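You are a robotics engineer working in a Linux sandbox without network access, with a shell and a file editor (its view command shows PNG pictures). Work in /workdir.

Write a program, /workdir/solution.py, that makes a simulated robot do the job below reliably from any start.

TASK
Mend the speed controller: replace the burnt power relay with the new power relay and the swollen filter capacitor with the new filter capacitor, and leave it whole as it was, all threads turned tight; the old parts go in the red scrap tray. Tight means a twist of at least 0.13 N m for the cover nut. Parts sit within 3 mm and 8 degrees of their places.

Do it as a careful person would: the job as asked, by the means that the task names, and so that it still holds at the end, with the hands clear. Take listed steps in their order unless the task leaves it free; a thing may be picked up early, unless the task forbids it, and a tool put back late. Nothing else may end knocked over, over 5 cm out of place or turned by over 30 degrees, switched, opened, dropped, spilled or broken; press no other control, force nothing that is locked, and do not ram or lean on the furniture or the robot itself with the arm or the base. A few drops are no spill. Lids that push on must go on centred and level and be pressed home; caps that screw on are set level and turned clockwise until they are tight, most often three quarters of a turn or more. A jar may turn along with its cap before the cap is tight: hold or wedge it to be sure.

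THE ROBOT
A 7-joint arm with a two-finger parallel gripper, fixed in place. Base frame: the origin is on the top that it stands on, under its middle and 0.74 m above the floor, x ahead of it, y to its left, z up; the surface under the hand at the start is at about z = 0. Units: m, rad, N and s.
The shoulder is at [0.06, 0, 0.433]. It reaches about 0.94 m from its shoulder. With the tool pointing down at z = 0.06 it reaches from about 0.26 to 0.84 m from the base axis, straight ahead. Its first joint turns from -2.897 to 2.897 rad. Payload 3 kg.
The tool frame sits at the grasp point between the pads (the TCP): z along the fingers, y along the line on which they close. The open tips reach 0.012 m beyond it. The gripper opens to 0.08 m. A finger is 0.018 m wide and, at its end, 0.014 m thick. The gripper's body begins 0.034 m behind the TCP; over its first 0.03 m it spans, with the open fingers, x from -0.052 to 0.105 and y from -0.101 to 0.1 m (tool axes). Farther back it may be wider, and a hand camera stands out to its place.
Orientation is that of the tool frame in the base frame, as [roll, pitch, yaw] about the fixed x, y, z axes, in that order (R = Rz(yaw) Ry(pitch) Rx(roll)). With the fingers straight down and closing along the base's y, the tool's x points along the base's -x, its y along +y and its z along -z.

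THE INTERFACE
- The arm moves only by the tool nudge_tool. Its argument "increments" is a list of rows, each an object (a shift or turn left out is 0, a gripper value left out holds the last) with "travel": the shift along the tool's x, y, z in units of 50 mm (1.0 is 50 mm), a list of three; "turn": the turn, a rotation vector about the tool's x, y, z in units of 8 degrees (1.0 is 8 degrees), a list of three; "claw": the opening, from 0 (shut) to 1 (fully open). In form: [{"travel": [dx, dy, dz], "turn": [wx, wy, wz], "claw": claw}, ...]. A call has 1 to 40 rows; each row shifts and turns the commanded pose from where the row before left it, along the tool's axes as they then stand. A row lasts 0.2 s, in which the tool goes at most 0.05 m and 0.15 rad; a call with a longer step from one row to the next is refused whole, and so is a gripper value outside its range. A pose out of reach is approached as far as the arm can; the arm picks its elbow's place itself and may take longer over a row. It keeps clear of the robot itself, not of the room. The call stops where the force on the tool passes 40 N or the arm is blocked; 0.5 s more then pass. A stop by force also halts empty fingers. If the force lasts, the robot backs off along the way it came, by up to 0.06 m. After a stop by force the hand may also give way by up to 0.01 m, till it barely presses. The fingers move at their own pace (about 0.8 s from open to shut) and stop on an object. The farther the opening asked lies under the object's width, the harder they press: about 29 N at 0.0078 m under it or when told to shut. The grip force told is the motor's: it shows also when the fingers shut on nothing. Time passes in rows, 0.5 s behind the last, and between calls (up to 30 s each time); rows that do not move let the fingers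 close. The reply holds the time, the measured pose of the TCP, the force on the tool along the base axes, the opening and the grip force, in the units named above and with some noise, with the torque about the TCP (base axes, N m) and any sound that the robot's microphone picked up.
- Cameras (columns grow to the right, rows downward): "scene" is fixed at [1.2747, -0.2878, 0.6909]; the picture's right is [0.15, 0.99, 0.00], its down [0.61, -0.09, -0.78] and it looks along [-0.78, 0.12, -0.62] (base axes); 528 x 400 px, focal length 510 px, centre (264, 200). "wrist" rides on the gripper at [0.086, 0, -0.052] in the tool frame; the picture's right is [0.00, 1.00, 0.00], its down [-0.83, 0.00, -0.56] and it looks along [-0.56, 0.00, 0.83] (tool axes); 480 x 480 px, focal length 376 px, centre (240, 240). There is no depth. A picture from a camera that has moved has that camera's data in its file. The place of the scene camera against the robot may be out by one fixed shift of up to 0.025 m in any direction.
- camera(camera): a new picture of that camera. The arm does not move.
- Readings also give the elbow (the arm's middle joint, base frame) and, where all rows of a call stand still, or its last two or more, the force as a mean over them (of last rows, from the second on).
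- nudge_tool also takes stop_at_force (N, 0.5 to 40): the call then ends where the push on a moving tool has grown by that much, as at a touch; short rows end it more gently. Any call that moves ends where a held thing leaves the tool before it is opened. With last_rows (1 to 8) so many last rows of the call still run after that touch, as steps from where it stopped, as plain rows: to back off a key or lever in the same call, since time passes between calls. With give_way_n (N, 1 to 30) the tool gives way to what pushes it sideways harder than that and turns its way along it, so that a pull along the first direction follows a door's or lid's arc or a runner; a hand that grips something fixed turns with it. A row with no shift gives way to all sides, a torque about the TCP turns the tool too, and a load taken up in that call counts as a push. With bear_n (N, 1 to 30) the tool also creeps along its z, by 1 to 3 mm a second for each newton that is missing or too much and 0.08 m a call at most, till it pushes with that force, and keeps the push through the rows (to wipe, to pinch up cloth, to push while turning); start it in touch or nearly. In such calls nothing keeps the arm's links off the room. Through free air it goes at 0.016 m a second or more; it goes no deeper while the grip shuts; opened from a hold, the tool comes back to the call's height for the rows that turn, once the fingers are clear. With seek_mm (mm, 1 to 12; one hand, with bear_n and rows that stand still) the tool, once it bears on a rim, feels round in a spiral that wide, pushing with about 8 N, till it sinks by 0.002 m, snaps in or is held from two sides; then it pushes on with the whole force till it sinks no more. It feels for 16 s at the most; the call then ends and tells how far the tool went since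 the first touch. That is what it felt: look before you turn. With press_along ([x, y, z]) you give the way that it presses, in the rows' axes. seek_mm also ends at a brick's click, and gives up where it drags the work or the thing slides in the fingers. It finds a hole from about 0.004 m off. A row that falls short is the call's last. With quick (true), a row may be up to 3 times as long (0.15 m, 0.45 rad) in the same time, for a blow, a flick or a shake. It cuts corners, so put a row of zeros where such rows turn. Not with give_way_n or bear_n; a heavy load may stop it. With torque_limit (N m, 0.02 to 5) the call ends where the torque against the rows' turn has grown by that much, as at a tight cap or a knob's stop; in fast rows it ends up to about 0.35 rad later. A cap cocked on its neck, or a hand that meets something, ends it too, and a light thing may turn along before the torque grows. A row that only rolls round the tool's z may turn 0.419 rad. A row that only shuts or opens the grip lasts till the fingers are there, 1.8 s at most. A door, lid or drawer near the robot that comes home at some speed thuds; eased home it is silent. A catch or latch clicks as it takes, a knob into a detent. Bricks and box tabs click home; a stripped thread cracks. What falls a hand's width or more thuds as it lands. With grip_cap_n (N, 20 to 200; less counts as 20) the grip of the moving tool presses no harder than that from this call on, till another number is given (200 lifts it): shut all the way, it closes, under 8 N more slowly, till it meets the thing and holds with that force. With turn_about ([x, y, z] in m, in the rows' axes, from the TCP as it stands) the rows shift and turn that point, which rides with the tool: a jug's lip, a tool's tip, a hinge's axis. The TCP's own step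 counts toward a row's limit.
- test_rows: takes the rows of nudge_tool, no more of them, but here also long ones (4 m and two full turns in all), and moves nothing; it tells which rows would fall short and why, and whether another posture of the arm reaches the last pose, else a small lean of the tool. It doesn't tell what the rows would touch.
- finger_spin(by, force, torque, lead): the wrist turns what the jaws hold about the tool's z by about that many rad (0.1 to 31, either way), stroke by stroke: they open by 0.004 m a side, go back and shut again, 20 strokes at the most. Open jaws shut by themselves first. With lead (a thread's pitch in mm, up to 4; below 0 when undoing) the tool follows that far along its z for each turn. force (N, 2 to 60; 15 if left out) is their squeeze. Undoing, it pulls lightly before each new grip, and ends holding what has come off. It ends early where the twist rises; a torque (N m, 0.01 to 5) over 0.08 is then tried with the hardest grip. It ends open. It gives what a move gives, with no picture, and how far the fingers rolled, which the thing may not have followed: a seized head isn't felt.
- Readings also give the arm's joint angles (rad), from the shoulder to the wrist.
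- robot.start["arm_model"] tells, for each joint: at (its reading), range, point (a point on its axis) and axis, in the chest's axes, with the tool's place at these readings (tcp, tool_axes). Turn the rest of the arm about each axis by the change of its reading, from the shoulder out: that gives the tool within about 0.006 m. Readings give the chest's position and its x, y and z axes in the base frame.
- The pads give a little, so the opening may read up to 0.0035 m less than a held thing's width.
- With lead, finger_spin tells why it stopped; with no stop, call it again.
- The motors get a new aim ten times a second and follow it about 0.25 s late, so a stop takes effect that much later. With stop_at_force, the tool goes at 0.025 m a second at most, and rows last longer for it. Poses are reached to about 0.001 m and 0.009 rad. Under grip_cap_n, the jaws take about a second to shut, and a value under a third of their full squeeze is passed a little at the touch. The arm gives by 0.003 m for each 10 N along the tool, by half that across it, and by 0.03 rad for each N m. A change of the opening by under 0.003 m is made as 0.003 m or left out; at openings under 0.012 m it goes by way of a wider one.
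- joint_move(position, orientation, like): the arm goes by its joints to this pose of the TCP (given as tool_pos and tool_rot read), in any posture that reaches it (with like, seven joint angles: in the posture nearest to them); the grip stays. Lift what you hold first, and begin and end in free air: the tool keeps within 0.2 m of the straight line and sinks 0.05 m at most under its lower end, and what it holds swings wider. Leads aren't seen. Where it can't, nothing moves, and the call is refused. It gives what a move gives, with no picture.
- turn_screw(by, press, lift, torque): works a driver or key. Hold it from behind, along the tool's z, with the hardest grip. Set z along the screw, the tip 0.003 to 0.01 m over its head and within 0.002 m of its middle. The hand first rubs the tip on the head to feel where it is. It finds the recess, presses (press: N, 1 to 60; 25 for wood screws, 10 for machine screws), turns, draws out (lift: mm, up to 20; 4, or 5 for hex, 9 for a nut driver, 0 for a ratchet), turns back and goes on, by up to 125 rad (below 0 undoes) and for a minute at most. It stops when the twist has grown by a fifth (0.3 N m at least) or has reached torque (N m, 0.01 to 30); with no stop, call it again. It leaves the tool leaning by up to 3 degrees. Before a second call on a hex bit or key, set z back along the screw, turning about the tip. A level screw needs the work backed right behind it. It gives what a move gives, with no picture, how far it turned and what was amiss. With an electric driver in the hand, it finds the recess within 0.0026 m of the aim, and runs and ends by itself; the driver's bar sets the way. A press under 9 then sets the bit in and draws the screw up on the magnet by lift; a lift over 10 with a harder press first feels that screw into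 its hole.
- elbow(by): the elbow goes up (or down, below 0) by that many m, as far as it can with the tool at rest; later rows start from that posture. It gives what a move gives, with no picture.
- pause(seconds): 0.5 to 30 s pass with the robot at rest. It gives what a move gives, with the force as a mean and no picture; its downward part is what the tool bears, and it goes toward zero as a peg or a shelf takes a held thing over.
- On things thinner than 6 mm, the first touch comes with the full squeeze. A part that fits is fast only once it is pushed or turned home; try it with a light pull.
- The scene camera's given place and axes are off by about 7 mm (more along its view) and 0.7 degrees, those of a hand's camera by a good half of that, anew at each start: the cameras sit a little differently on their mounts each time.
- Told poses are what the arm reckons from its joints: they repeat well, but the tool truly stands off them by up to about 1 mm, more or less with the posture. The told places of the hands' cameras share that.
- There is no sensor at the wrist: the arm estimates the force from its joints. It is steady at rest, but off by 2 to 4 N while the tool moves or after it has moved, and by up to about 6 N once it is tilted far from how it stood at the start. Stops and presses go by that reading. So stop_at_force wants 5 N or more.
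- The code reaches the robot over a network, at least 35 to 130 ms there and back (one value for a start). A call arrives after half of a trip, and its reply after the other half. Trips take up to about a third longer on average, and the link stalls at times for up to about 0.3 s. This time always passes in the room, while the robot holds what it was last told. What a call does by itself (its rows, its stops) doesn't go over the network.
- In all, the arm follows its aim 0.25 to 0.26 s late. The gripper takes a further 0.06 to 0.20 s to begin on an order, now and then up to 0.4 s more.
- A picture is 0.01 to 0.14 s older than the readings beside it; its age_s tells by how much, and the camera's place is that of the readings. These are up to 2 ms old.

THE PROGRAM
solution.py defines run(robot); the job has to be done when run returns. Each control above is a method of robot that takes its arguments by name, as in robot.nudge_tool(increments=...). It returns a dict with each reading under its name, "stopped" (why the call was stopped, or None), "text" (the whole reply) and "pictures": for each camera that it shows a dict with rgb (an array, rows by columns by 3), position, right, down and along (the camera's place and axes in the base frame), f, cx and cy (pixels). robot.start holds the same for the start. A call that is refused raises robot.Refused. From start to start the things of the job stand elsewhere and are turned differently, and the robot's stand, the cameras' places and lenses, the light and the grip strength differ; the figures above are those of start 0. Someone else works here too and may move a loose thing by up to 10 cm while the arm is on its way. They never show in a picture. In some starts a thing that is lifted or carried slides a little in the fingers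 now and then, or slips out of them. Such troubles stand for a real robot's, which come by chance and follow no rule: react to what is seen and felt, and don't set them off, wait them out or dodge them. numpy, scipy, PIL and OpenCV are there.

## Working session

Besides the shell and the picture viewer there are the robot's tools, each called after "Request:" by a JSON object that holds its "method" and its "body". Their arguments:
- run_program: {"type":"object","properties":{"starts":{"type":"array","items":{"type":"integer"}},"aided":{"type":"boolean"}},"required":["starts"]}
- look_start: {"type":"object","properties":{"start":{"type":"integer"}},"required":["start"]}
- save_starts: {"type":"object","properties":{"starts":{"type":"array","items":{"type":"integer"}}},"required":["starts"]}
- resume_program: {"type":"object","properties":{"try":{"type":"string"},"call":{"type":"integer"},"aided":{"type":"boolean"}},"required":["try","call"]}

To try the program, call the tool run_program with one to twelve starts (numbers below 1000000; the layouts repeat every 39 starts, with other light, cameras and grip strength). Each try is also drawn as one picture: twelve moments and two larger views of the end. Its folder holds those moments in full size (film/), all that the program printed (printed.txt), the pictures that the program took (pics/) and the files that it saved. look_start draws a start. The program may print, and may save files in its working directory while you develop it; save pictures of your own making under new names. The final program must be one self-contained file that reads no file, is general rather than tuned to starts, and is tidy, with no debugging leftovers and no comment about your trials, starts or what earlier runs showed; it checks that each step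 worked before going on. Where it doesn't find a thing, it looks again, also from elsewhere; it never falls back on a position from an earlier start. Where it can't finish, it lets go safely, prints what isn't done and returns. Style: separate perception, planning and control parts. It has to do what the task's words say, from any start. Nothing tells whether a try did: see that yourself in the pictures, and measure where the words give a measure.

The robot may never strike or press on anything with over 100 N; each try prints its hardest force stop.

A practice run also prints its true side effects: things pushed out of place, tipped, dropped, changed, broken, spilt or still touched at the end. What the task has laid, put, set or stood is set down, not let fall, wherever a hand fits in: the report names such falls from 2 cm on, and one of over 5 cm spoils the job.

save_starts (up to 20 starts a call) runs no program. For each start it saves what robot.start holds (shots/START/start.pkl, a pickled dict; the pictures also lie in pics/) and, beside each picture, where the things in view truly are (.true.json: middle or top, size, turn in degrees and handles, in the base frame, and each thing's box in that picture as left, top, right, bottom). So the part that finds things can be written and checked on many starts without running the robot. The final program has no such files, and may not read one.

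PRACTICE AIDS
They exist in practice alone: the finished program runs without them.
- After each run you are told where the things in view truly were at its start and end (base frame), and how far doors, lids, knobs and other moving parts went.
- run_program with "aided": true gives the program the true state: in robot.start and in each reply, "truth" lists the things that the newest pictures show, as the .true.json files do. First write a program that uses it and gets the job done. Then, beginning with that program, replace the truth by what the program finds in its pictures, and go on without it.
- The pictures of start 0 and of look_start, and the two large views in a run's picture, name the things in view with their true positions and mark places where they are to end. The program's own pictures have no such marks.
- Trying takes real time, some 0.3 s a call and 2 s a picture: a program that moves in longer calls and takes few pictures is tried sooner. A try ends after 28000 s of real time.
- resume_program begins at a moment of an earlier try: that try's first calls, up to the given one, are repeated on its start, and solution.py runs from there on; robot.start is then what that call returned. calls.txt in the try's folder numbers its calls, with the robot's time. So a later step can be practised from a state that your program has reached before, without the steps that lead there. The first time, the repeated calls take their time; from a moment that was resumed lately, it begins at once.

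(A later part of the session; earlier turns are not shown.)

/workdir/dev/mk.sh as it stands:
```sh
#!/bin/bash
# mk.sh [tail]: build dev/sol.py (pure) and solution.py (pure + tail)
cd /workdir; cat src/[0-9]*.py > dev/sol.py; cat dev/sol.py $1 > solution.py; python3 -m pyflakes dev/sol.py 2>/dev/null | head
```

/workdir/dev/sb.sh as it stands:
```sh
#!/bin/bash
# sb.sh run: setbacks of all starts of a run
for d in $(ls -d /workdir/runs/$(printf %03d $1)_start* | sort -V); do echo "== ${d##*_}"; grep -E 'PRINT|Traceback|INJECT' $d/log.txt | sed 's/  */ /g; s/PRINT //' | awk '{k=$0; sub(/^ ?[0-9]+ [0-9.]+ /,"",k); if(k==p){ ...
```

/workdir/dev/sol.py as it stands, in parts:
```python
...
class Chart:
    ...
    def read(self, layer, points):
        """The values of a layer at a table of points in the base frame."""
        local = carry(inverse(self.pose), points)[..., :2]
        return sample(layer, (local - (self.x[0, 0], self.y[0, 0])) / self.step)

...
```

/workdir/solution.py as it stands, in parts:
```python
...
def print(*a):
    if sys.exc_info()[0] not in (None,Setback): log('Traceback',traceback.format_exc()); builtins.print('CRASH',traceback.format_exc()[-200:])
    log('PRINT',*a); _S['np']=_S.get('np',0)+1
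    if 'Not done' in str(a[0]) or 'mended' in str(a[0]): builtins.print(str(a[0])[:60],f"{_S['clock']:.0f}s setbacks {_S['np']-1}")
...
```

Request:
{"method": "run_program", "body": {"starts": [102,103,104,105,106,107,108,109,110,111,112,113], "aided": true}}

```text
start 102: the program ran to its end; ended at 1523 s after 919 calls; force stops 0; side effects: none; picture: runs/037_start102/film.png
truly, at the start (base frame, m): vented cover middle [0.442, 0.633, 0.055], turned -135.0 degrees; cover nut middle [0.487, 0.678, 0.083], turned -135.0 degrees; cover nut middle [0.397, 0.588, 0.083], turned -135.0 degrees; new power relay middle [0.332, 0.717, 0.016], turned -137.0 degrees; new filter capacitor middle [0.243, 0.542, 0.023], turned -135.0 degrees; red scrap tray top [0.332, 0.474, 0.012], turned 45.0 degrees; scrap tray middle [0.332, 0.474, 0.019], turned -135.0 degrees; yellow bench cloth middle [0.376, 0.182, 0.024], its own corners [[0.442, 0.156, 0.002], [0.383, 0.09, 0.021], [0.283, 0.171, 0.014], [0.501, 0.214, 0.001]], 17% lying open; speed controller base middle [0.442, 0.633, 0.045], turned -135.0 degrees; repair jig middle [0.435, 0.64, 0.006], turned -135.0 degrees
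truly, at the end (base frame, m): vented cover middle [0.44, 0.632, 0.055], turned -135.0 degrees; cover nut middle [0.486, 0.678, 0.083], turned -174.0 degrees; cover nut middle [0.395, 0.587, 0.083], turned -77.0 degrees; burnt power relay middle [0.353, 0.495, 0.026], turned 30.0 degrees; swollen filter capacitor middle [0.308, 0.452, 0.029], turned 0.0 degrees; red scrap tray top [0.331, 0.474, 0.012], turned 45.0 degrees; scrap tray middle [0.331, 0.474, 0.019], turned -135.0 degrees; speed controller base middle [0.44, 0.632, 0.045], turned -135.0 degrees; repair jig middle [0.434, 0.64, 0.006], turned -135.0 degrees; speed controller leaflet middle [0.591, 0.439, 0.133], turned -137.0 degrees; yellow bench cloth middle [0.376, 0.182, 0.024], its own corners [[0.442, 0.156, 0.002], [0.383, 0.09, 0.021], [0.283, 0.171, 0.014], [0.501, 0.214, 0.001]], 17% lying open
The controller is mended. 1523s setbacks 1

start 103: the program ran to its end; ended at 1367 s after 897 calls; force stops 0; side effects: none; picture: runs/037_start103/film.png
truly, at the start (base frame, m): vented cover middle [0.371, 0.562, 0.055], turned -135.0 degrees; cover nut middle [0.417, 0.607, 0.083], turned -135.0 degrees; cover nut middle [0.326, 0.517, 0.083], turned -135.0 degrees; new power relay middle [0.503, 0.587, 0.018], turned -60.0 degrees; new filter capacitor middle [0.173, 0.471, 0.023], turned -135.0 degrees; red scrap tray top [0.262, 0.403, 0.012], turned 45.0 degrees; scrap tray middle [0.262, 0.403, 0.019], turned -135.0 degrees; speed controller base middle [0.371, 0.562, 0.045], turned -135.0 degrees; repair jig middle [0.364, 0.569, 0.006], turned -135.0 degrees; speed controller leaflet middle [0.529, 0.382, 0.133], turned -136.0 degrees; yellow bench cloth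 middle [0.306, 0.111, 0.024], its own corners [[0.372, 0.085, 0.002], [0.313, 0.02, 0.021], [0.212, 0.101, 0.014], [0.431, 0.143, 0.001]], 17% lying open
truly, at the end (base frame, m): vented cover middle [0.372, 0.564, 0.055], turned -135.0 degrees; cover nut middle [0.417, 0.608, 0.083], turned 100.0 degrees; cover nut middle [0.326, 0.518, 0.083], turned 130.0 degrees; burnt power relay middle [0.285, 0.426, 0.026], turned 60.0 degrees; swollen filter capacitor middle [0.241, 0.383, 0.029], turned 177.0 degrees; red scrap tray top [0.262, 0.404, 0.012], turned 45.0 degrees; scrap tray middle [0.262, 0.404, 0.019], turned -135.0 degrees; speed controller base middle [0.372, 0.563, 0.045], turned -135.0 degrees; repair jig middle [0.364, 0.57, 0.006], turned -135.0 degrees; speed controller leaflet middle [0.529, 0.382, 0.133], turned -136.0 degrees; yellow bench cloth middle [0.306, 0.111, 0.024], its own corners [[0.372, 0.085, 0.002], [0.313, 0.02, 0.021], [0.212, 0.101, 0.014], [0.431, 0.143, 0.001]], 17% lying open
The controller is mended. 1367s setbacks 1

start 104: the program ran to its end; ended at 1347 s after 884 calls; force stops 0; side effects: none; picture: runs/037_start104/film.png
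truly, at the start (base frame, m): vented cover middle [0.633, -0.3, 0.055], turned 135.0 degrees; cover nut middle [0.678, -0.346, 0.083], turned 135.0 degrees; cover nut middle [0.588, -0.255, 0.083], turned 135.0 degrees; new power relay middle [0.713, -0.398, 0.018], turned 66.0 degrees; new filter capacitor middle [0.52, -0.074, 0.019], turned -152.0 degrees; red scrap tray top [0.474, -0.191, 0.012], turned -45.0 degrees; scrap tray middle [0.474, -0.191, 0.019], turned 135.0 degrees; speed controller base middle [0.633, -0.3, 0.045], turned 135.0 degrees; repair jig middle [0.64, -0.293, 0.006], turned 135.0 degrees
truly, at the end (base frame, m): vented cover middle [0.634, -0.301, 0.055], turned 135.0 degrees; cover nut middle [0.678, -0.347, 0.083], turned 177.0 degrees; cover nut middle [0.588, -0.256, 0.083], turned 171.0 degrees; burnt power relay middle [0.495, -0.213, 0.026], turned 150.0 degrees; swollen filter capacitor middle [0.452, -0.172, 0.029], turned -90.0 degrees; red scrap tray top [0.474, -0.191, 0.012], turned -45.0 degrees; scrap tray middle [0.474, -0.191, 0.019], turned 135.0 degrees; speed controller base middle [0.633, -0.301, 0.045], turned 135.0 degrees; repair jig middle [0.64, -0.294, 0.006], turned 135.0 degrees; speed controller leaflet middle [0.427, -0.504, 0.133], turned 126.0 degrees; yellow bench cloth middle [0.182, -0.235, 0.024], its own corners [[0.156, -0.301, 0.002], [0.09, -0.242, 0.021], [0.171, -0.141, 0.014], [0.214, -0.36, 0.001]], 17% lying open
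The controller is mended. 1346s setbacks 1

start 105: the program ran to its end; ended at 1442 s after 951 calls; force stops 0; side effects: none; picture: runs/037_start105/film.png
truly, at the start (base frame, m): vented cover middle [0.61, 0.085, 0.055], turned 180.0 degrees; cover nut middle [0.674, 0.085, 0.083], turned -180.0 degrees; cover nut middle [0.546, 0.085, 0.083], turned -180.0 degrees; new power relay middle [0.734, 0.107, 0.018], turned 67.0 degrees; new filter capacitor middle [0.426, 0.166, 0.019], turned -108.0 degrees; red scrap tray top [0.42, 0.05, 0.012], turned 0.0 degrees; speed controller base middle [0.61, 0.085, 0.045], turned 180.0 degrees; repair jig middle [0.61, 0.095, 0.006], turned 180.0 degrees; scrap tray middle [0.42, 0.05, 0.019], turned 180.0 degrees
truly, at the end (base frame, m): vented cover middle [0.61, 0.085, 0.055], turned 180.0 degrees; cover nut middle [0.674, 0.085, 0.083], turned -108.0 degrees; cover nut middle [0.546, 0.086, 0.083], turned -8.0 degrees; burnt power relay middle [0.389, 0.05, 0.026], turned -179.0 degrees; swollen filter capacitor middle [0.448, 0.049, 0.029], turned 120.0 degrees; red scrap tray top [0.42, 0.05, 0.012], turned 0.0 degrees; scrap tray middle [0.42, 0.05, 0.019], turned 180.0 degrees; speed controller base middle [0.61, 0.085, 0.045], turned 180.0 degrees; repair jig middle [0.61, 0.095, 0.006], turned 180.0 degrees; speed controller leaflet middle [0.595, -0.214, 0.133], turned 178.0 degrees; yellow bench cloth middle [0.245, -0.188, 0.024], its own corners [[0.273, -0.252, 0.002], [0.185, -0.257, 0.021], [0.171, -0.129, 0.014], [0.356, -0.253, 0.001]], 17% lying open
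The controller is mended. 1442s setbacks 2

start 106: the program ran to its end; ended at 1521 s after 895 calls; force stops 0; side effects: none; picture: runs/037_start106/film.png
truly, at the start (base frame, m): vented cover middle [0.477, 0.597, 0.055], turned -135.0 degrees; cover nut middle [0.523, 0.643, 0.083], turned -135.0 degrees; cover nut middle [0.432, 0.552, 0.083], turned -135.0 degrees; new power relay middle [0.298, 0.643, 0.01], turned 122.0 degrees; new filter capacitor middle [0.234, 0.503, 0.019], turned -40.0 degrees; red scrap tray top [0.339, 0.425, 0.012], turned -137.0 degrees; yellow bench cloth middle [0.412, 0.146, 0.024], its own corners [[0.478, 0.121, 0.002], [0.419, 0.055, 0.021], [0.318, 0.136, 0.014], [0.537, 0.179, 0.001]], 17% lying open; scrap tray middle [0.339, 0.425, 0.019], turned 43.0 degrees; speed controller leaflet middle [0.679, 0.438, 0.133], turned -132.0 degrees
truly, at the end (base frame, m): vented cover middle [0.477, 0.595, 0.055], turned -135.0 degrees; cover nut middle [0.522, 0.641, 0.083], turned 40.0 degrees; cover nut middle [0.431, 0.551, 0.083], turned 6.0 degrees; burnt power relay middle [0.36, 0.445, 0.026], turned 30.0 degrees; swollen filter capacitor middle [0.316, 0.403, 0.029], turned 0.0 degrees; red scrap tray top [0.338, 0.424, 0.012], turned -137.0 degrees; scrap tray middle [0.338, 0.424, 0.019], turned 43.0 degrees; speed controller base middle [0.477, 0.596, 0.045], turned -135.0 degrees; repair jig middle [0.47, 0.604, 0.006], turned -135.0 degrees; yellow bench cloth middle [0.412, 0.146, 0.024], its own corners [[0.478, 0.121, 0.002], [0.419, 0.055, 0.021], [0.318, 0.136, 0.014], [0.537, 0.179, 0.001]], 17% lying open; speed controller leaflet middle [0.679, 0.438, 0.133], turned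 -132.0 degrees
The controller is mended. 1521s setbacks 0

start 107: the program ran to its end; ended at 1356 s after 856 calls; force stops 0; side effects: none; picture: runs/037_start107/film.png
truly, at the start (base frame, m): vented cover middle [0.336, 0.668, 0.055], turned -135.0 degrees; cover nut middle [0.382, 0.713, 0.083], turned -135.0 degrees; cover nut middle [0.291, 0.623, 0.083], turned -135.0 degrees; new power relay middle [0.349, 0.562, 0.018], turned -79.0 degrees; new filter capacitor middle [0.1, 0.604, 0.019], turned 29.0 degrees; red scrap tray top [0.204, 0.523, 0.012], turned 134.0 degrees; speed controller leaflet middle [0.527, 0.463, 0.133], turned -147.0 degrees; yellow bench cloth middle [0.271, 0.217, 0.024], its own corners [[0.337, 0.191, 0.002], [0.278, 0.126, 0.021], [0.177, 0.207, 0.014], [0.396, 0.249, 0.001]], 17% lying open; scrap tray middle [0.204, 0.523, 0.019], turned -46.0 degrees
truly, at the end (base frame, m): vented cover middle [0.336, 0.668, 0.055], turned -135.0 degrees; cover nut middle [0.382, 0.712, 0.083], turned -42.0 degrees; cover nut middle [0.291, 0.623, 0.083], turned -12.0 degrees; burnt power relay middle [0.184, 0.543, 0.026], turned 150.0 degrees; swollen filter capacitor middle [0.226, 0.501, 0.029], turned -90.0 degrees; red scrap tray top [0.204, 0.523, 0.012], turned 134.0 degrees; scrap tray middle [0.204, 0.523, 0.019], turned -46.0 degrees; speed controller base middle [0.337, 0.668, 0.045], turned -135.0 degrees; repair jig middle [0.33, 0.675, 0.006], turned -135.0 degrees; speed controller leaflet middle [0.527, 0.463, 0.133], turned -147.0 degrees; yellow bench cloth middle [0.271, 0.217, 0.024], its own corners [[0.337, 0.191, 0.002], [0.278, 0.126, 0.021], [0.177, 0.207, 0.014], [0.396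, 0.249, 0.001]], 17% lying open
The controller is mended. 1356s setbacks 0

start 108: the program ran to its end; ended at 1356 s after 851 calls; force stops 0; side effects: none; picture: runs/037_start108/film.png
truly, at the start (base frame, m): vented cover middle [0.66, 0.235, 0.055], turned 180.0 degrees; cover nut middle [0.724, 0.235, 0.083], turned -180.0 degrees; cover nut middle [0.596, 0.235, 0.083], turned -180.0 degrees; new power relay middle [0.728, 0.324, 0.018], turned -15.0 degrees; new filter capacitor middle [0.425, 0.306, 0.019], turned -104.0 degrees; red scrap tray top [0.47, 0.2, 0.012], turned 0.0 degrees; scrap tray middle [0.47, 0.2, 0.019], turned 180.0 degrees; speed controller base middle [0.66, 0.235, 0.045], turned 180.0 degrees; repair jig middle [0.66, 0.245, 0.006], turned 180.0 degrees; speed controller leaflet middle [0.631, -0.024, 0.133], turned 178.0 degrees
truly, at the end (base frame, m): vented cover middle [0.661, 0.236, 0.055], turned 180.0 degrees; cover nut middle [0.725, 0.236, 0.083], turned 55.0 degrees; cover nut middle [0.597, 0.236, 0.083], turned 69.0 degrees; burnt power relay middle [0.501, 0.201, 0.026], turned -179.0 degrees; swollen filter capacitor middle [0.439, 0.202, 0.029], turned 120.0 degrees; red scrap tray top [0.47, 0.201, 0.012], turned 0.0 degrees; scrap tray middle [0.47, 0.201, 0.019], turned 180.0 degrees; speed controller base middle [0.661, 0.236, 0.045], turned 180.0 degrees; repair jig middle [0.66, 0.246, 0.006], turned 180.0 degrees; speed controller leaflet middle [0.631, -0.024, 0.133], turned 178.0 degrees; yellow bench cloth middle [0.295, -0.038, 0.024], its own corners [[0.323, -0.102, 0.002], [0.235, -0.107, 0.021], [0.221, 0.021, 0.014], [0.406, -0.103, 0.001]], 17% lying open
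The controller is mended. 1356s setbacks 0

start 109: the program ran to its end; ended at 1322 s after 863 calls; force stops 0; side effects: none; picture: runs/037_start109/film.png
truly, at the start (base frame, m): vented cover middle [0.71, 0.185, 0.055], turned 180.0 degrees; cover nut middle [0.774, 0.185, 0.083], turned -180.0 degrees; cover nut middle [0.646, 0.185, 0.083], turned -180.0 degrees; new power relay middle [0.553, 0.342, 0.01], turned 111.0 degrees; new filter capacitor middle [0.476, 0.236, 0.019], turned -105.0 degrees; red scrap tray top [0.52, 0.15, 0.012], turned 0.0 degrees; scrap tray middle [0.52, 0.15, 0.019], turned 180.0 degrees; speed controller base middle [0.71, 0.185, 0.045], turned 180.0 degrees; repair jig middle [0.71, 0.195, 0.006], turned 180.0 degrees; speed controller leaflet middle [0.694, -0.084, 0.133], turned -174.0 degrees; yellow bench cloth middle [0.345, -0.088, 0.024], its own corners [[0.373, -0.152, 0.002], [0.285, -0.157, 0.021], [0.271, -0.029, 0.014], [0.456, -0.153, 0.001]], 17% lying open
truly, at the end (base frame, m): vented cover middle [0.708, 0.184, 0.055], turned 180.0 degrees; cover nut middle [0.772, 0.184, 0.083], turned -102.0 degrees; cover nut middle [0.644, 0.185, 0.083], turned -103.0 degrees; burnt power relay middle [0.55, 0.15, 0.026], turned 0.0 degrees; swollen filter capacitor middle [0.488, 0.15, 0.029], turned -30.0 degrees; red scrap tray top [0.519, 0.15, 0.012], turned 0.0 degrees; scrap tray middle [0.519, 0.15, 0.019], turned 180.0 degrees; speed controller base middle [0.708, 0.185, 0.045], turned 180.0 degrees; repair jig middle [0.709, 0.195, 0.006], turned 180.0 degrees; speed controller leaflet middle [0.694, -0.084, 0.133], turned -174.0 degrees; yellow bench cloth middle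 [0.345, -0.088, 0.024], its own corners [[0.373, -0.152, 0.002], [0.285, -0.157, 0.021], [0.271, -0.029, 0.014], [0.456, -0.153, 0.001]], 17% lying open
The controller is mended. 1322s setbacks 0

start 110: the program ran to its end; ended at 1261 s after 825 calls; force stops 0; side effects: none; picture: runs/037_start110/film.png
truly, at the start (base frame, m): vented cover middle [0.371, 0.562, 0.055], turned -135.0 degrees; cover nut middle [0.417, 0.607, 0.083], turned -135.0 degrees; cover nut middle [0.326, 0.517, 0.083], turned -135.0 degrees; new power relay middle [0.205, 0.489, 0.018], turned -37.0 degrees; new filter capacitor middle [0.136, 0.507, 0.019], turned 10.0 degrees; red scrap tray top [0.262, 0.403, 0.012], turned 45.0 degrees; scrap tray middle [0.262, 0.403, 0.019], turned -135.0 degrees; yellow bench cloth middle [0.306, 0.111, 0.024], its own corners [[0.372, 0.085, 0.002], [0.313, 0.02, 0.021], [0.212, 0.101, 0.014], [0.431, 0.143, 0.001]], 17% lying open; speed controller base middle [0.371, 0.562, 0.045], turned -135.0 degrees; repair jig middle [0.364, 0.569, 0.006], turned -135.0 degrees; speed controller leaflet middle [0.531, 0.383, 0.133], turned -139.0 degrees
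truly, at the end (base frame, m): vented cover middle [0.37, 0.561, 0.055], turned -135.0 degrees; cover nut middle [0.416, 0.606, 0.083], turned 139.0 degrees; cover nut middle [0.325, 0.516, 0.083], turned 96.0 degrees; burnt power relay middle [0.283, 0.423, 0.026], turned -120.0 degrees; swollen filter capacitor middle [0.24, 0.381, 0.029], turned 180.0 degrees; red scrap tray top [0.261, 0.402, 0.012], turned 45.0 degrees; scrap tray middle [0.261, 0.402, 0.019], turned -135.0 degrees; speed controller base middle [0.371, 0.561, 0.045], turned -135.0 degrees; repair jig middle [0.364, 0.568, 0.006], turned -135.0 degrees; speed controller leaflet middle [0.531, 0.383, 0.133], turned -139.0 degrees; yellow bench cloth middle [0.306, 0.111, 0.024], its own corners [[0.372, 0.085, 0.002], [0.313, 0.02, 0.021], [0.212, 0.101, 0.014], [0.431, 0.143, 0.001]], 17% lying open
The controller is mended. 1260s setbacks 0

start 111: the program ran to its end; ended at 1266 s after 851 calls; force stops 0; side effects: none; picture: runs/037_start111/film.png
truly, at the start (base frame, m): vented cover middle [0.371, 0.562, 0.055], turned -135.0 degrees; cover nut middle [0.417, 0.607, 0.083], turned -135.0 degrees; cover nut middle [0.326, 0.517, 0.083], turned -135.0 degrees; new power relay middle [0.497, 0.554, 0.018], turned -143.0 degrees; new filter capacitor middle [0.132, 0.5, 0.019], turned 18.0 degrees; red scrap tray top [0.243, 0.402, 0.012], turned -64.0 degrees; scrap tray middle [0.243, 0.402, 0.019], turned 116.0 degrees; speed controller base middle [0.371, 0.562, 0.045], turned -135.0 degrees; repair jig middle [0.364, 0.569, 0.006], turned -135.0 degrees
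truly, at the end (base frame, m): vented cover middle [0.372, 0.564, 0.055], turned -135.0 degrees; cover nut middle [0.417, 0.608, 0.083], turned 27.0 degrees; cover nut middle [0.326, 0.518, 0.083], turned 30.0 degrees; burnt power relay middle [0.23, 0.431, 0.026], turned -60.0 degrees; swollen filter capacitor middle [0.259, 0.377, 0.029], turned -120.0 degrees; red scrap tray top [0.244, 0.402, 0.012], turned -64.0 degrees; scrap tray middle [0.244, 0.402, 0.019], turned 116.0 degrees; speed controller base middle [0.372, 0.563, 0.045], turned -135.0 degrees; repair jig middle [0.365, 0.57, 0.006], turned -135.0 degrees; speed controller leaflet middle [0.539, 0.366, 0.133], turned -137.0 degrees; yellow bench cloth middle [0.306, 0.111, 0.024], its own corners [[0.372, 0.085, 0.002], [0.313, 0.02, 0.021], [0.212, 0.101, 0.014], [0.431, 0.143, 0.001]], 17% lying open
The controller is mended. 1266s setbacks 0

start 112: the program ran to its end; ended at 1378 s after 874 calls; force stops 0; side effects: none; picture: runs/037_start112/film.png
truly, at the start (base frame, m): vented cover middle [0.633, -0.3, 0.055], turned 135.0 degrees; cover nut middle [0.678, -0.346, 0.083], turned 135.0 degrees; cover nut middle [0.588, -0.255, 0.083], turned 135.0 degrees; new power relay middle [0.566, -0.219, 0.018], turned -144.0 degrees; new filter capacitor middle [0.559, -0.107, 0.019], turned -133.0 degrees; red scrap tray top [0.461, -0.182, 0.012], turned -144.0 degrees; speed controller leaflet middle [0.418, -0.499, 0.133], turned 140.0 degrees; yellow bench cloth middle [0.182, -0.235, 0.024], its own corners [[0.156, -0.301, 0.002], [0.09, -0.242, 0.021], [0.171, -0.141, 0.014], [0.214, -0.36, 0.001]], 17% lying open; scrap tray middle [0.461, -0.182,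 0.019], turned 36.0 degrees
truly, at the end (base frame, m): vented cover middle [0.634, -0.301, 0.055], turned 135.0 degrees; cover nut middle [0.678, -0.346, 0.083], turned 54.0 degrees; cover nut middle [0.588, -0.256, 0.083], turned 25.0 degrees; burnt power relay middle [0.486, -0.167, 0.026], turned 30.0 degrees; swollen filter capacitor middle [0.438, -0.201, 0.029], turned -30.0 degrees; red scrap tray top [0.461, -0.183, 0.012], turned -144.0 degrees; scrap tray middle [0.461, -0.183, 0.019], turned 36.0 degrees; speed controller base middle [0.633, -0.301, 0.045], turned 135.0 degrees; repair jig middle [0.64, -0.294, 0.006], turned 135.0 degrees; speed controller leaflet middle [0.418, -0.499, 0.133], turned 140.0 degrees; yellow bench cloth middle [0.182, -0.235, 0.024], its own corners [[0.156, -0.301, 0.002], [0.09, -0.242, 0.021], [0.171, -0.141, 0.014], [0.214, -0.36, 0.001]], 17% lying open
The controller is mended. 1378s setbacks 0

start 113: the program ran to its end; ended at 1376 s after 902 calls; force stops 0; side effects: none; picture: runs/037_start113/film.png
truly, at the start (base frame, m): vented cover middle [0.407, 0.598, 0.055], turned -135.0 degrees; cover nut middle [0.452, 0.643, 0.083], turned -135.0 degrees; cover nut middle [0.361, 0.552, 0.083], turned -135.0 degrees; new power relay middle [0.487, 0.694, 0.018], turned -33.0 degrees; new filter capacitor middle [0.158, 0.496, 0.019], turned -60.0 degrees; red scrap tray top [0.297, 0.438, 0.012], turned 45.0 degrees; scrap tray middle [0.297, 0.438, 0.019], turned -135.0 degrees; speed controller base middle [0.407, 0.598, 0.045], turned -135.0 degrees; repair jig middle [0.4, 0.605, 0.006], turned -135.0 degrees
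truly, at the end (base frame, m): vented cover middle [0.405, 0.596, 0.055], turned -135.0 degrees; cover nut middle [0.45, 0.641, 0.083], turned 46.0 degrees; cover nut middle [0.36, 0.551, 0.083], turned -47.0 degrees; burnt power relay middle [0.317, 0.459, 0.026], turned -120.0 degrees; swollen filter capacitor middle [0.275, 0.416, 0.029], turned -1.0 degrees; red scrap tray top [0.296, 0.437, 0.012], turned 45.0 degrees; scrap tray middle [0.296, 0.437, 0.019], turned -135.0 degrees; speed controller base middle [0.405, 0.596, 0.045], turned -135.0 degrees; repair jig middle [0.398, 0.604, 0.006], turned -135.0 degrees; speed controller leaflet middle [0.579, 0.415, 0.133], turned -128.0 degrees; yellow bench cloth middle [0.341, 0.146, 0.024], its own corners [[0.407, 0.121, 0.002], [0.348, 0.055, 0.021], [0.248, 0.136, 0.014], [0.466, 0.179, 0.001]], 17% lying open
The controller is mended. 1375s setbacks 0
```

```bash
cd /workdir; dev/sb.sh 37; grep -h resisting_twist runs/03[47]*/log.txt | awk '{print $NF}' | sort -n | tr '\n' ' '
```

```text
== start102
529 put the cover back: the jaws missed the cover
== start103
318 fit the new relay: the new relay GONE
== start104
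717 tighten the second nut: the second nut GONE
== start105
287 fit the new relay: the new relay SLIP
542 fit the new capacitor: the new capacitor SLIP
== start106
== start107
== start108
== start109
== start110
== start111
== start112
== start113
0.148 0.155 0.175 0.178 0.211 0.211 0.211 0.214 0.222 0.231 0.231 0.239 0.239 0.244 0.247 0.253 0.256 0.261 0.263 0.264 0.269 0.272 0.278 0.283 0.283 0.289 0.289 0.308 0.319 0.325 0.328 0.333 0.333 0.333 0.335 0.342 0.342 0.342 0.343 0.358 0.381 0.405 0.411 0.421 0.441 0.451 0.485 0.536 
```

View /workdir/runs/037_start102/film.png

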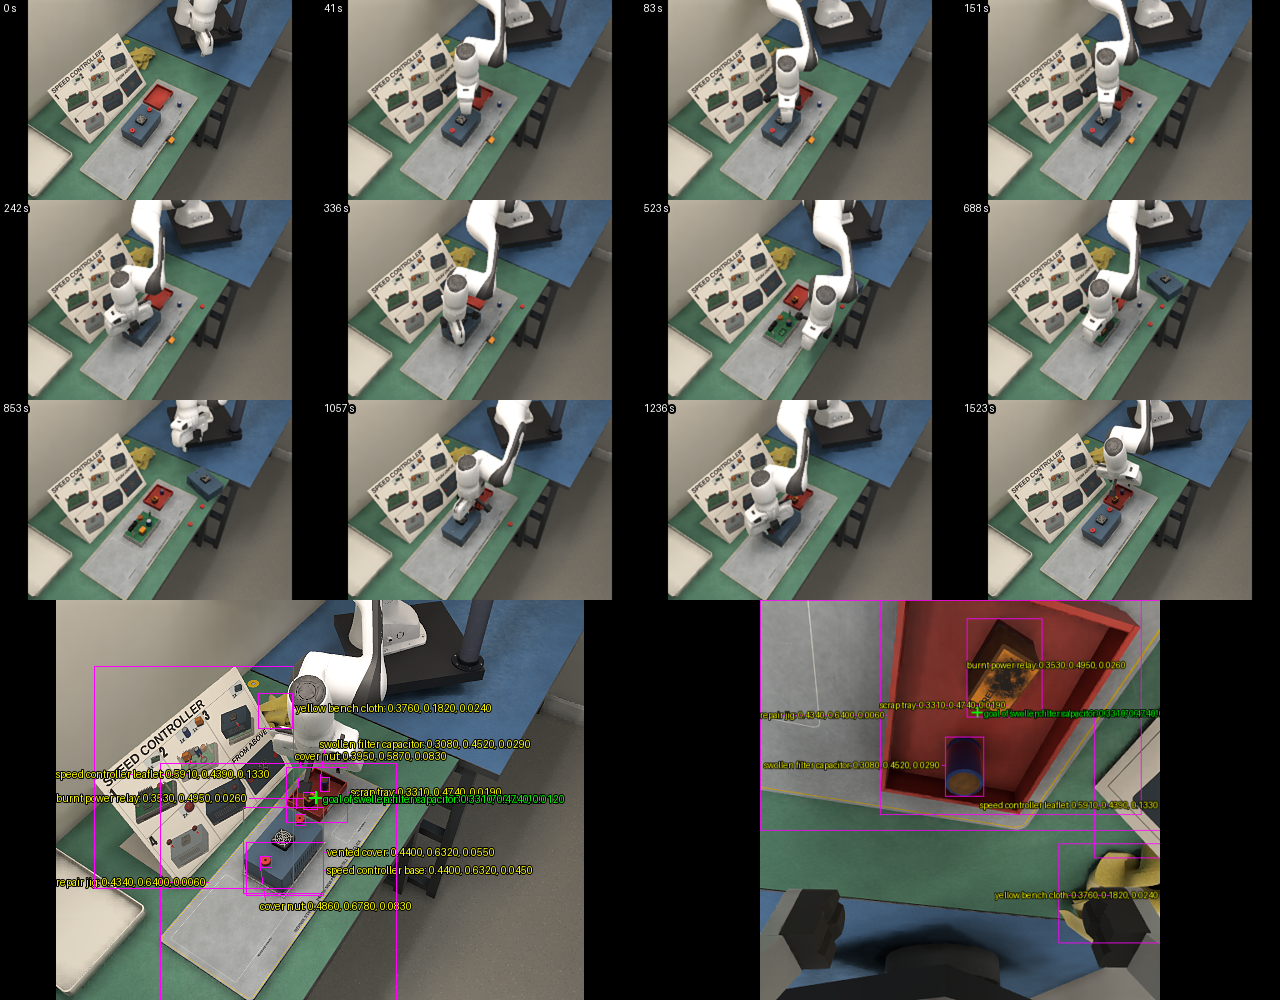

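```bash
cd /workdir; for f in runs/03[2-7]*/log.txt; do if grep resisting_twist $f | awk '$NF<0.2{f=1} END{exit !f}'; then echo "== $f $(grep -m1 'grip o' $f | grep -o ' f[0-9.]*')"; grep -E "creep|resisting|STEP tighten" $f | sed 's/  */ /g' | cut -c1-150; fi; done
```

```text
== runs/032_start79/log.txt  f33.8
 535 903.9 STEP tighten the first nut
 631 1074.7 creep 6 6 -4 2 -11 -4 2 -14 -4 -4 -11 -18 -14 -14 -18 -21 -4 -21 -14 -8 6 9 9 2
 645 1086.7 creep -24 -24 -18 -21 -18 -14 -21 -18 -11 -14 -11 -11
 645 1086.7 resisting_twist 0.178
 653 1098.3 STEP tighten the second nut
 796 1404.3 creep 26 10 20 26 10 12 12 16 12 13 10 6 -4 10 12 12 22 12 26 26 30 27 19 19
 810 1417.5 creep -6 -1 2 2 5 5 -21 2 -1 -5 -8 -8
 810 1417.5 resisting_twist 0.274
== runs/034_start95/log.txt  f28.3
 644 959.7 STEP tighten the first nut
 751 1145.8 creep -6 7 1 4 7 -3 11 -13 -9 -3 7 1 -3 -13 -13 -19 -23 -23 -13 -26 -29 -3 4 14
 765 1157.4 creep -26 -23 -26 -29 -23 -16 -26 -29 -23 -19 -23 -29
 765 1157.4 resisting_twist 0.289
 773 1168.6 STEP tighten the second nut
 907 1390.3 creep 6 -4 10 20 10 3 -1 3 -0 6 3 3 6 3 -7 -17 -10 3 -7 -4 3 16 26 20
 921 1402.1 creep -7 3 -11 -14 -14 -10 -17 -17 -7 -1 -4 -7
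 921 1402.1 resisting_twist 0.178
== runs/037_start103/log.txt  f25.4
 560 860.8 STEP tighten the first nut
 665 1046.1 creep -6 4 18 -6 4 11 11 4 14 1 8 -6 -12 -6 -2 -6 -2 -2 -12 -22 -9 -6 1 14
 679 1058.1 creep -6 -6 -32 1 -9 -2 -6 1 -6 1 -6 -9
 679 1058.1 resisting_twist 0.148
 709 1090.0 creep -12 -16 -2 1 14 11 8 14 11 8 14 11 1 1 4 -6 -2 -2 1 -6 -16 1 -12 -9
 723 1102.7 creep -19 -22 -12 -22 -16 -19 -22 -16 -6 -29 -22 -9
 723 1102.7 resisting_twist 0.289
 731 1114.0 STEP tighten the second nut
 838 1297.3 creep -3 4 24 4 17 7 14 10 17 4 4 14 20 10 17 7 4 0 -3 -3 -13 -3 4 4
 852 1309.3 creep 0 -26 0 -26 4 -6 -3 -13 -6 -6 -6 -13
 852 1309.3 resisting_twist 0.211
== runs/037_start113/log.txt  f30.2
 564 868.0 STEP tighten the first nut
 672 1054.8 creep 3 9 -1 6 -11 -1 6 -11 -7 -4 -4 3 -1 -17 -14 -1 -10 -7 -14 -11 -4 6 6 23
 686 1067.0 creep -24 -21 -21 -17 -7 -7 -4 -27 -7 -4 -4 -24
 686 1067.0 resisting_twist 0.155
 716 1098.1 creep 6 16 23 23 19 26 13 16 23 -0 3 3 13 6 10 6 10 3 -4 3 3 -7 9 16
 730 1110.2 creep -7 3 6 6 3 6 -0 10 6 6 6 -14
 730 1110.2 resisting_twist 0.175
 738 1121.5 STEP tighten the second nut
 843 1304.8 creep 2 19 6 9 19 12 12 -1 2 -8 -18 -4 -11 -18 -18 -4 -1 6 6 9 19 12 22 9
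 857 1317.6 creep -8 -8 2 2 -18 -14 -14 -11 -11 -14 -1 -4
 857 1317.6 resisting_twist 0.211
```

```bash
cd /workdir; dev/mk.sh; cmp solution.py dev/sol.py && echo pure; awk 'length>120' solution.py; grep -nE "truth|pickle|open\(|debug|TODO" solution.py; grep -n "#" solution.py | grep -v "# ---"; python3 - <<'E'
import ast,re,collections
src=open('/workdir/solution.py').read(); t=ast.parse(src)
names=collections.Counter(re.findall(r'[A-Za-z_][A-Za-z_0-9]*',src))
for n in ast.walk(t):
    if isinstance(n,(ast.FunctionDef,ast.ClassDef)) and names[n.name]<2 and not n.name.startswith('__'): print('unused',n.name)
    if isinstance(n,ast.Name) and isinstance(n.ctx,ast.Store) and names[n.id]<2: print('unused var',n.id)
E
wc -l solution.py; cp solution.py tmp/final_candidate_1.py; md5sum solution.py
```

```text
pure
21:# Geometry
127:# The things
243:# Heights are above the table; places are in the bench frame.
272:# The fixtures have their origin on the board's top, or at the stud's tip.
329:        self.felt = []  # blocks round places where the hand has met something since the last survey
456:# Perception
534:            # Where it mirrors the green table, a capacitor's glossy side has much the colour of the cover.
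594:# How far a fit may shift (m) and turn (rad) a thing along and about x, y and z.
971:# Planning
1221:PAD = 0.0065  # how far beyond the TCP the used part of the pads has its middle
1561:# Control
1568:    GIVE = 0.03  # rad for each N m
1919:    # Taking and putting down
2042:    # The parts that plug in
2095:    # The cover
2119:    # The nuts
2248:# The job
2363 solution.py
63e70f6f271f7c2203677abbe9e00a78  solution.py
```

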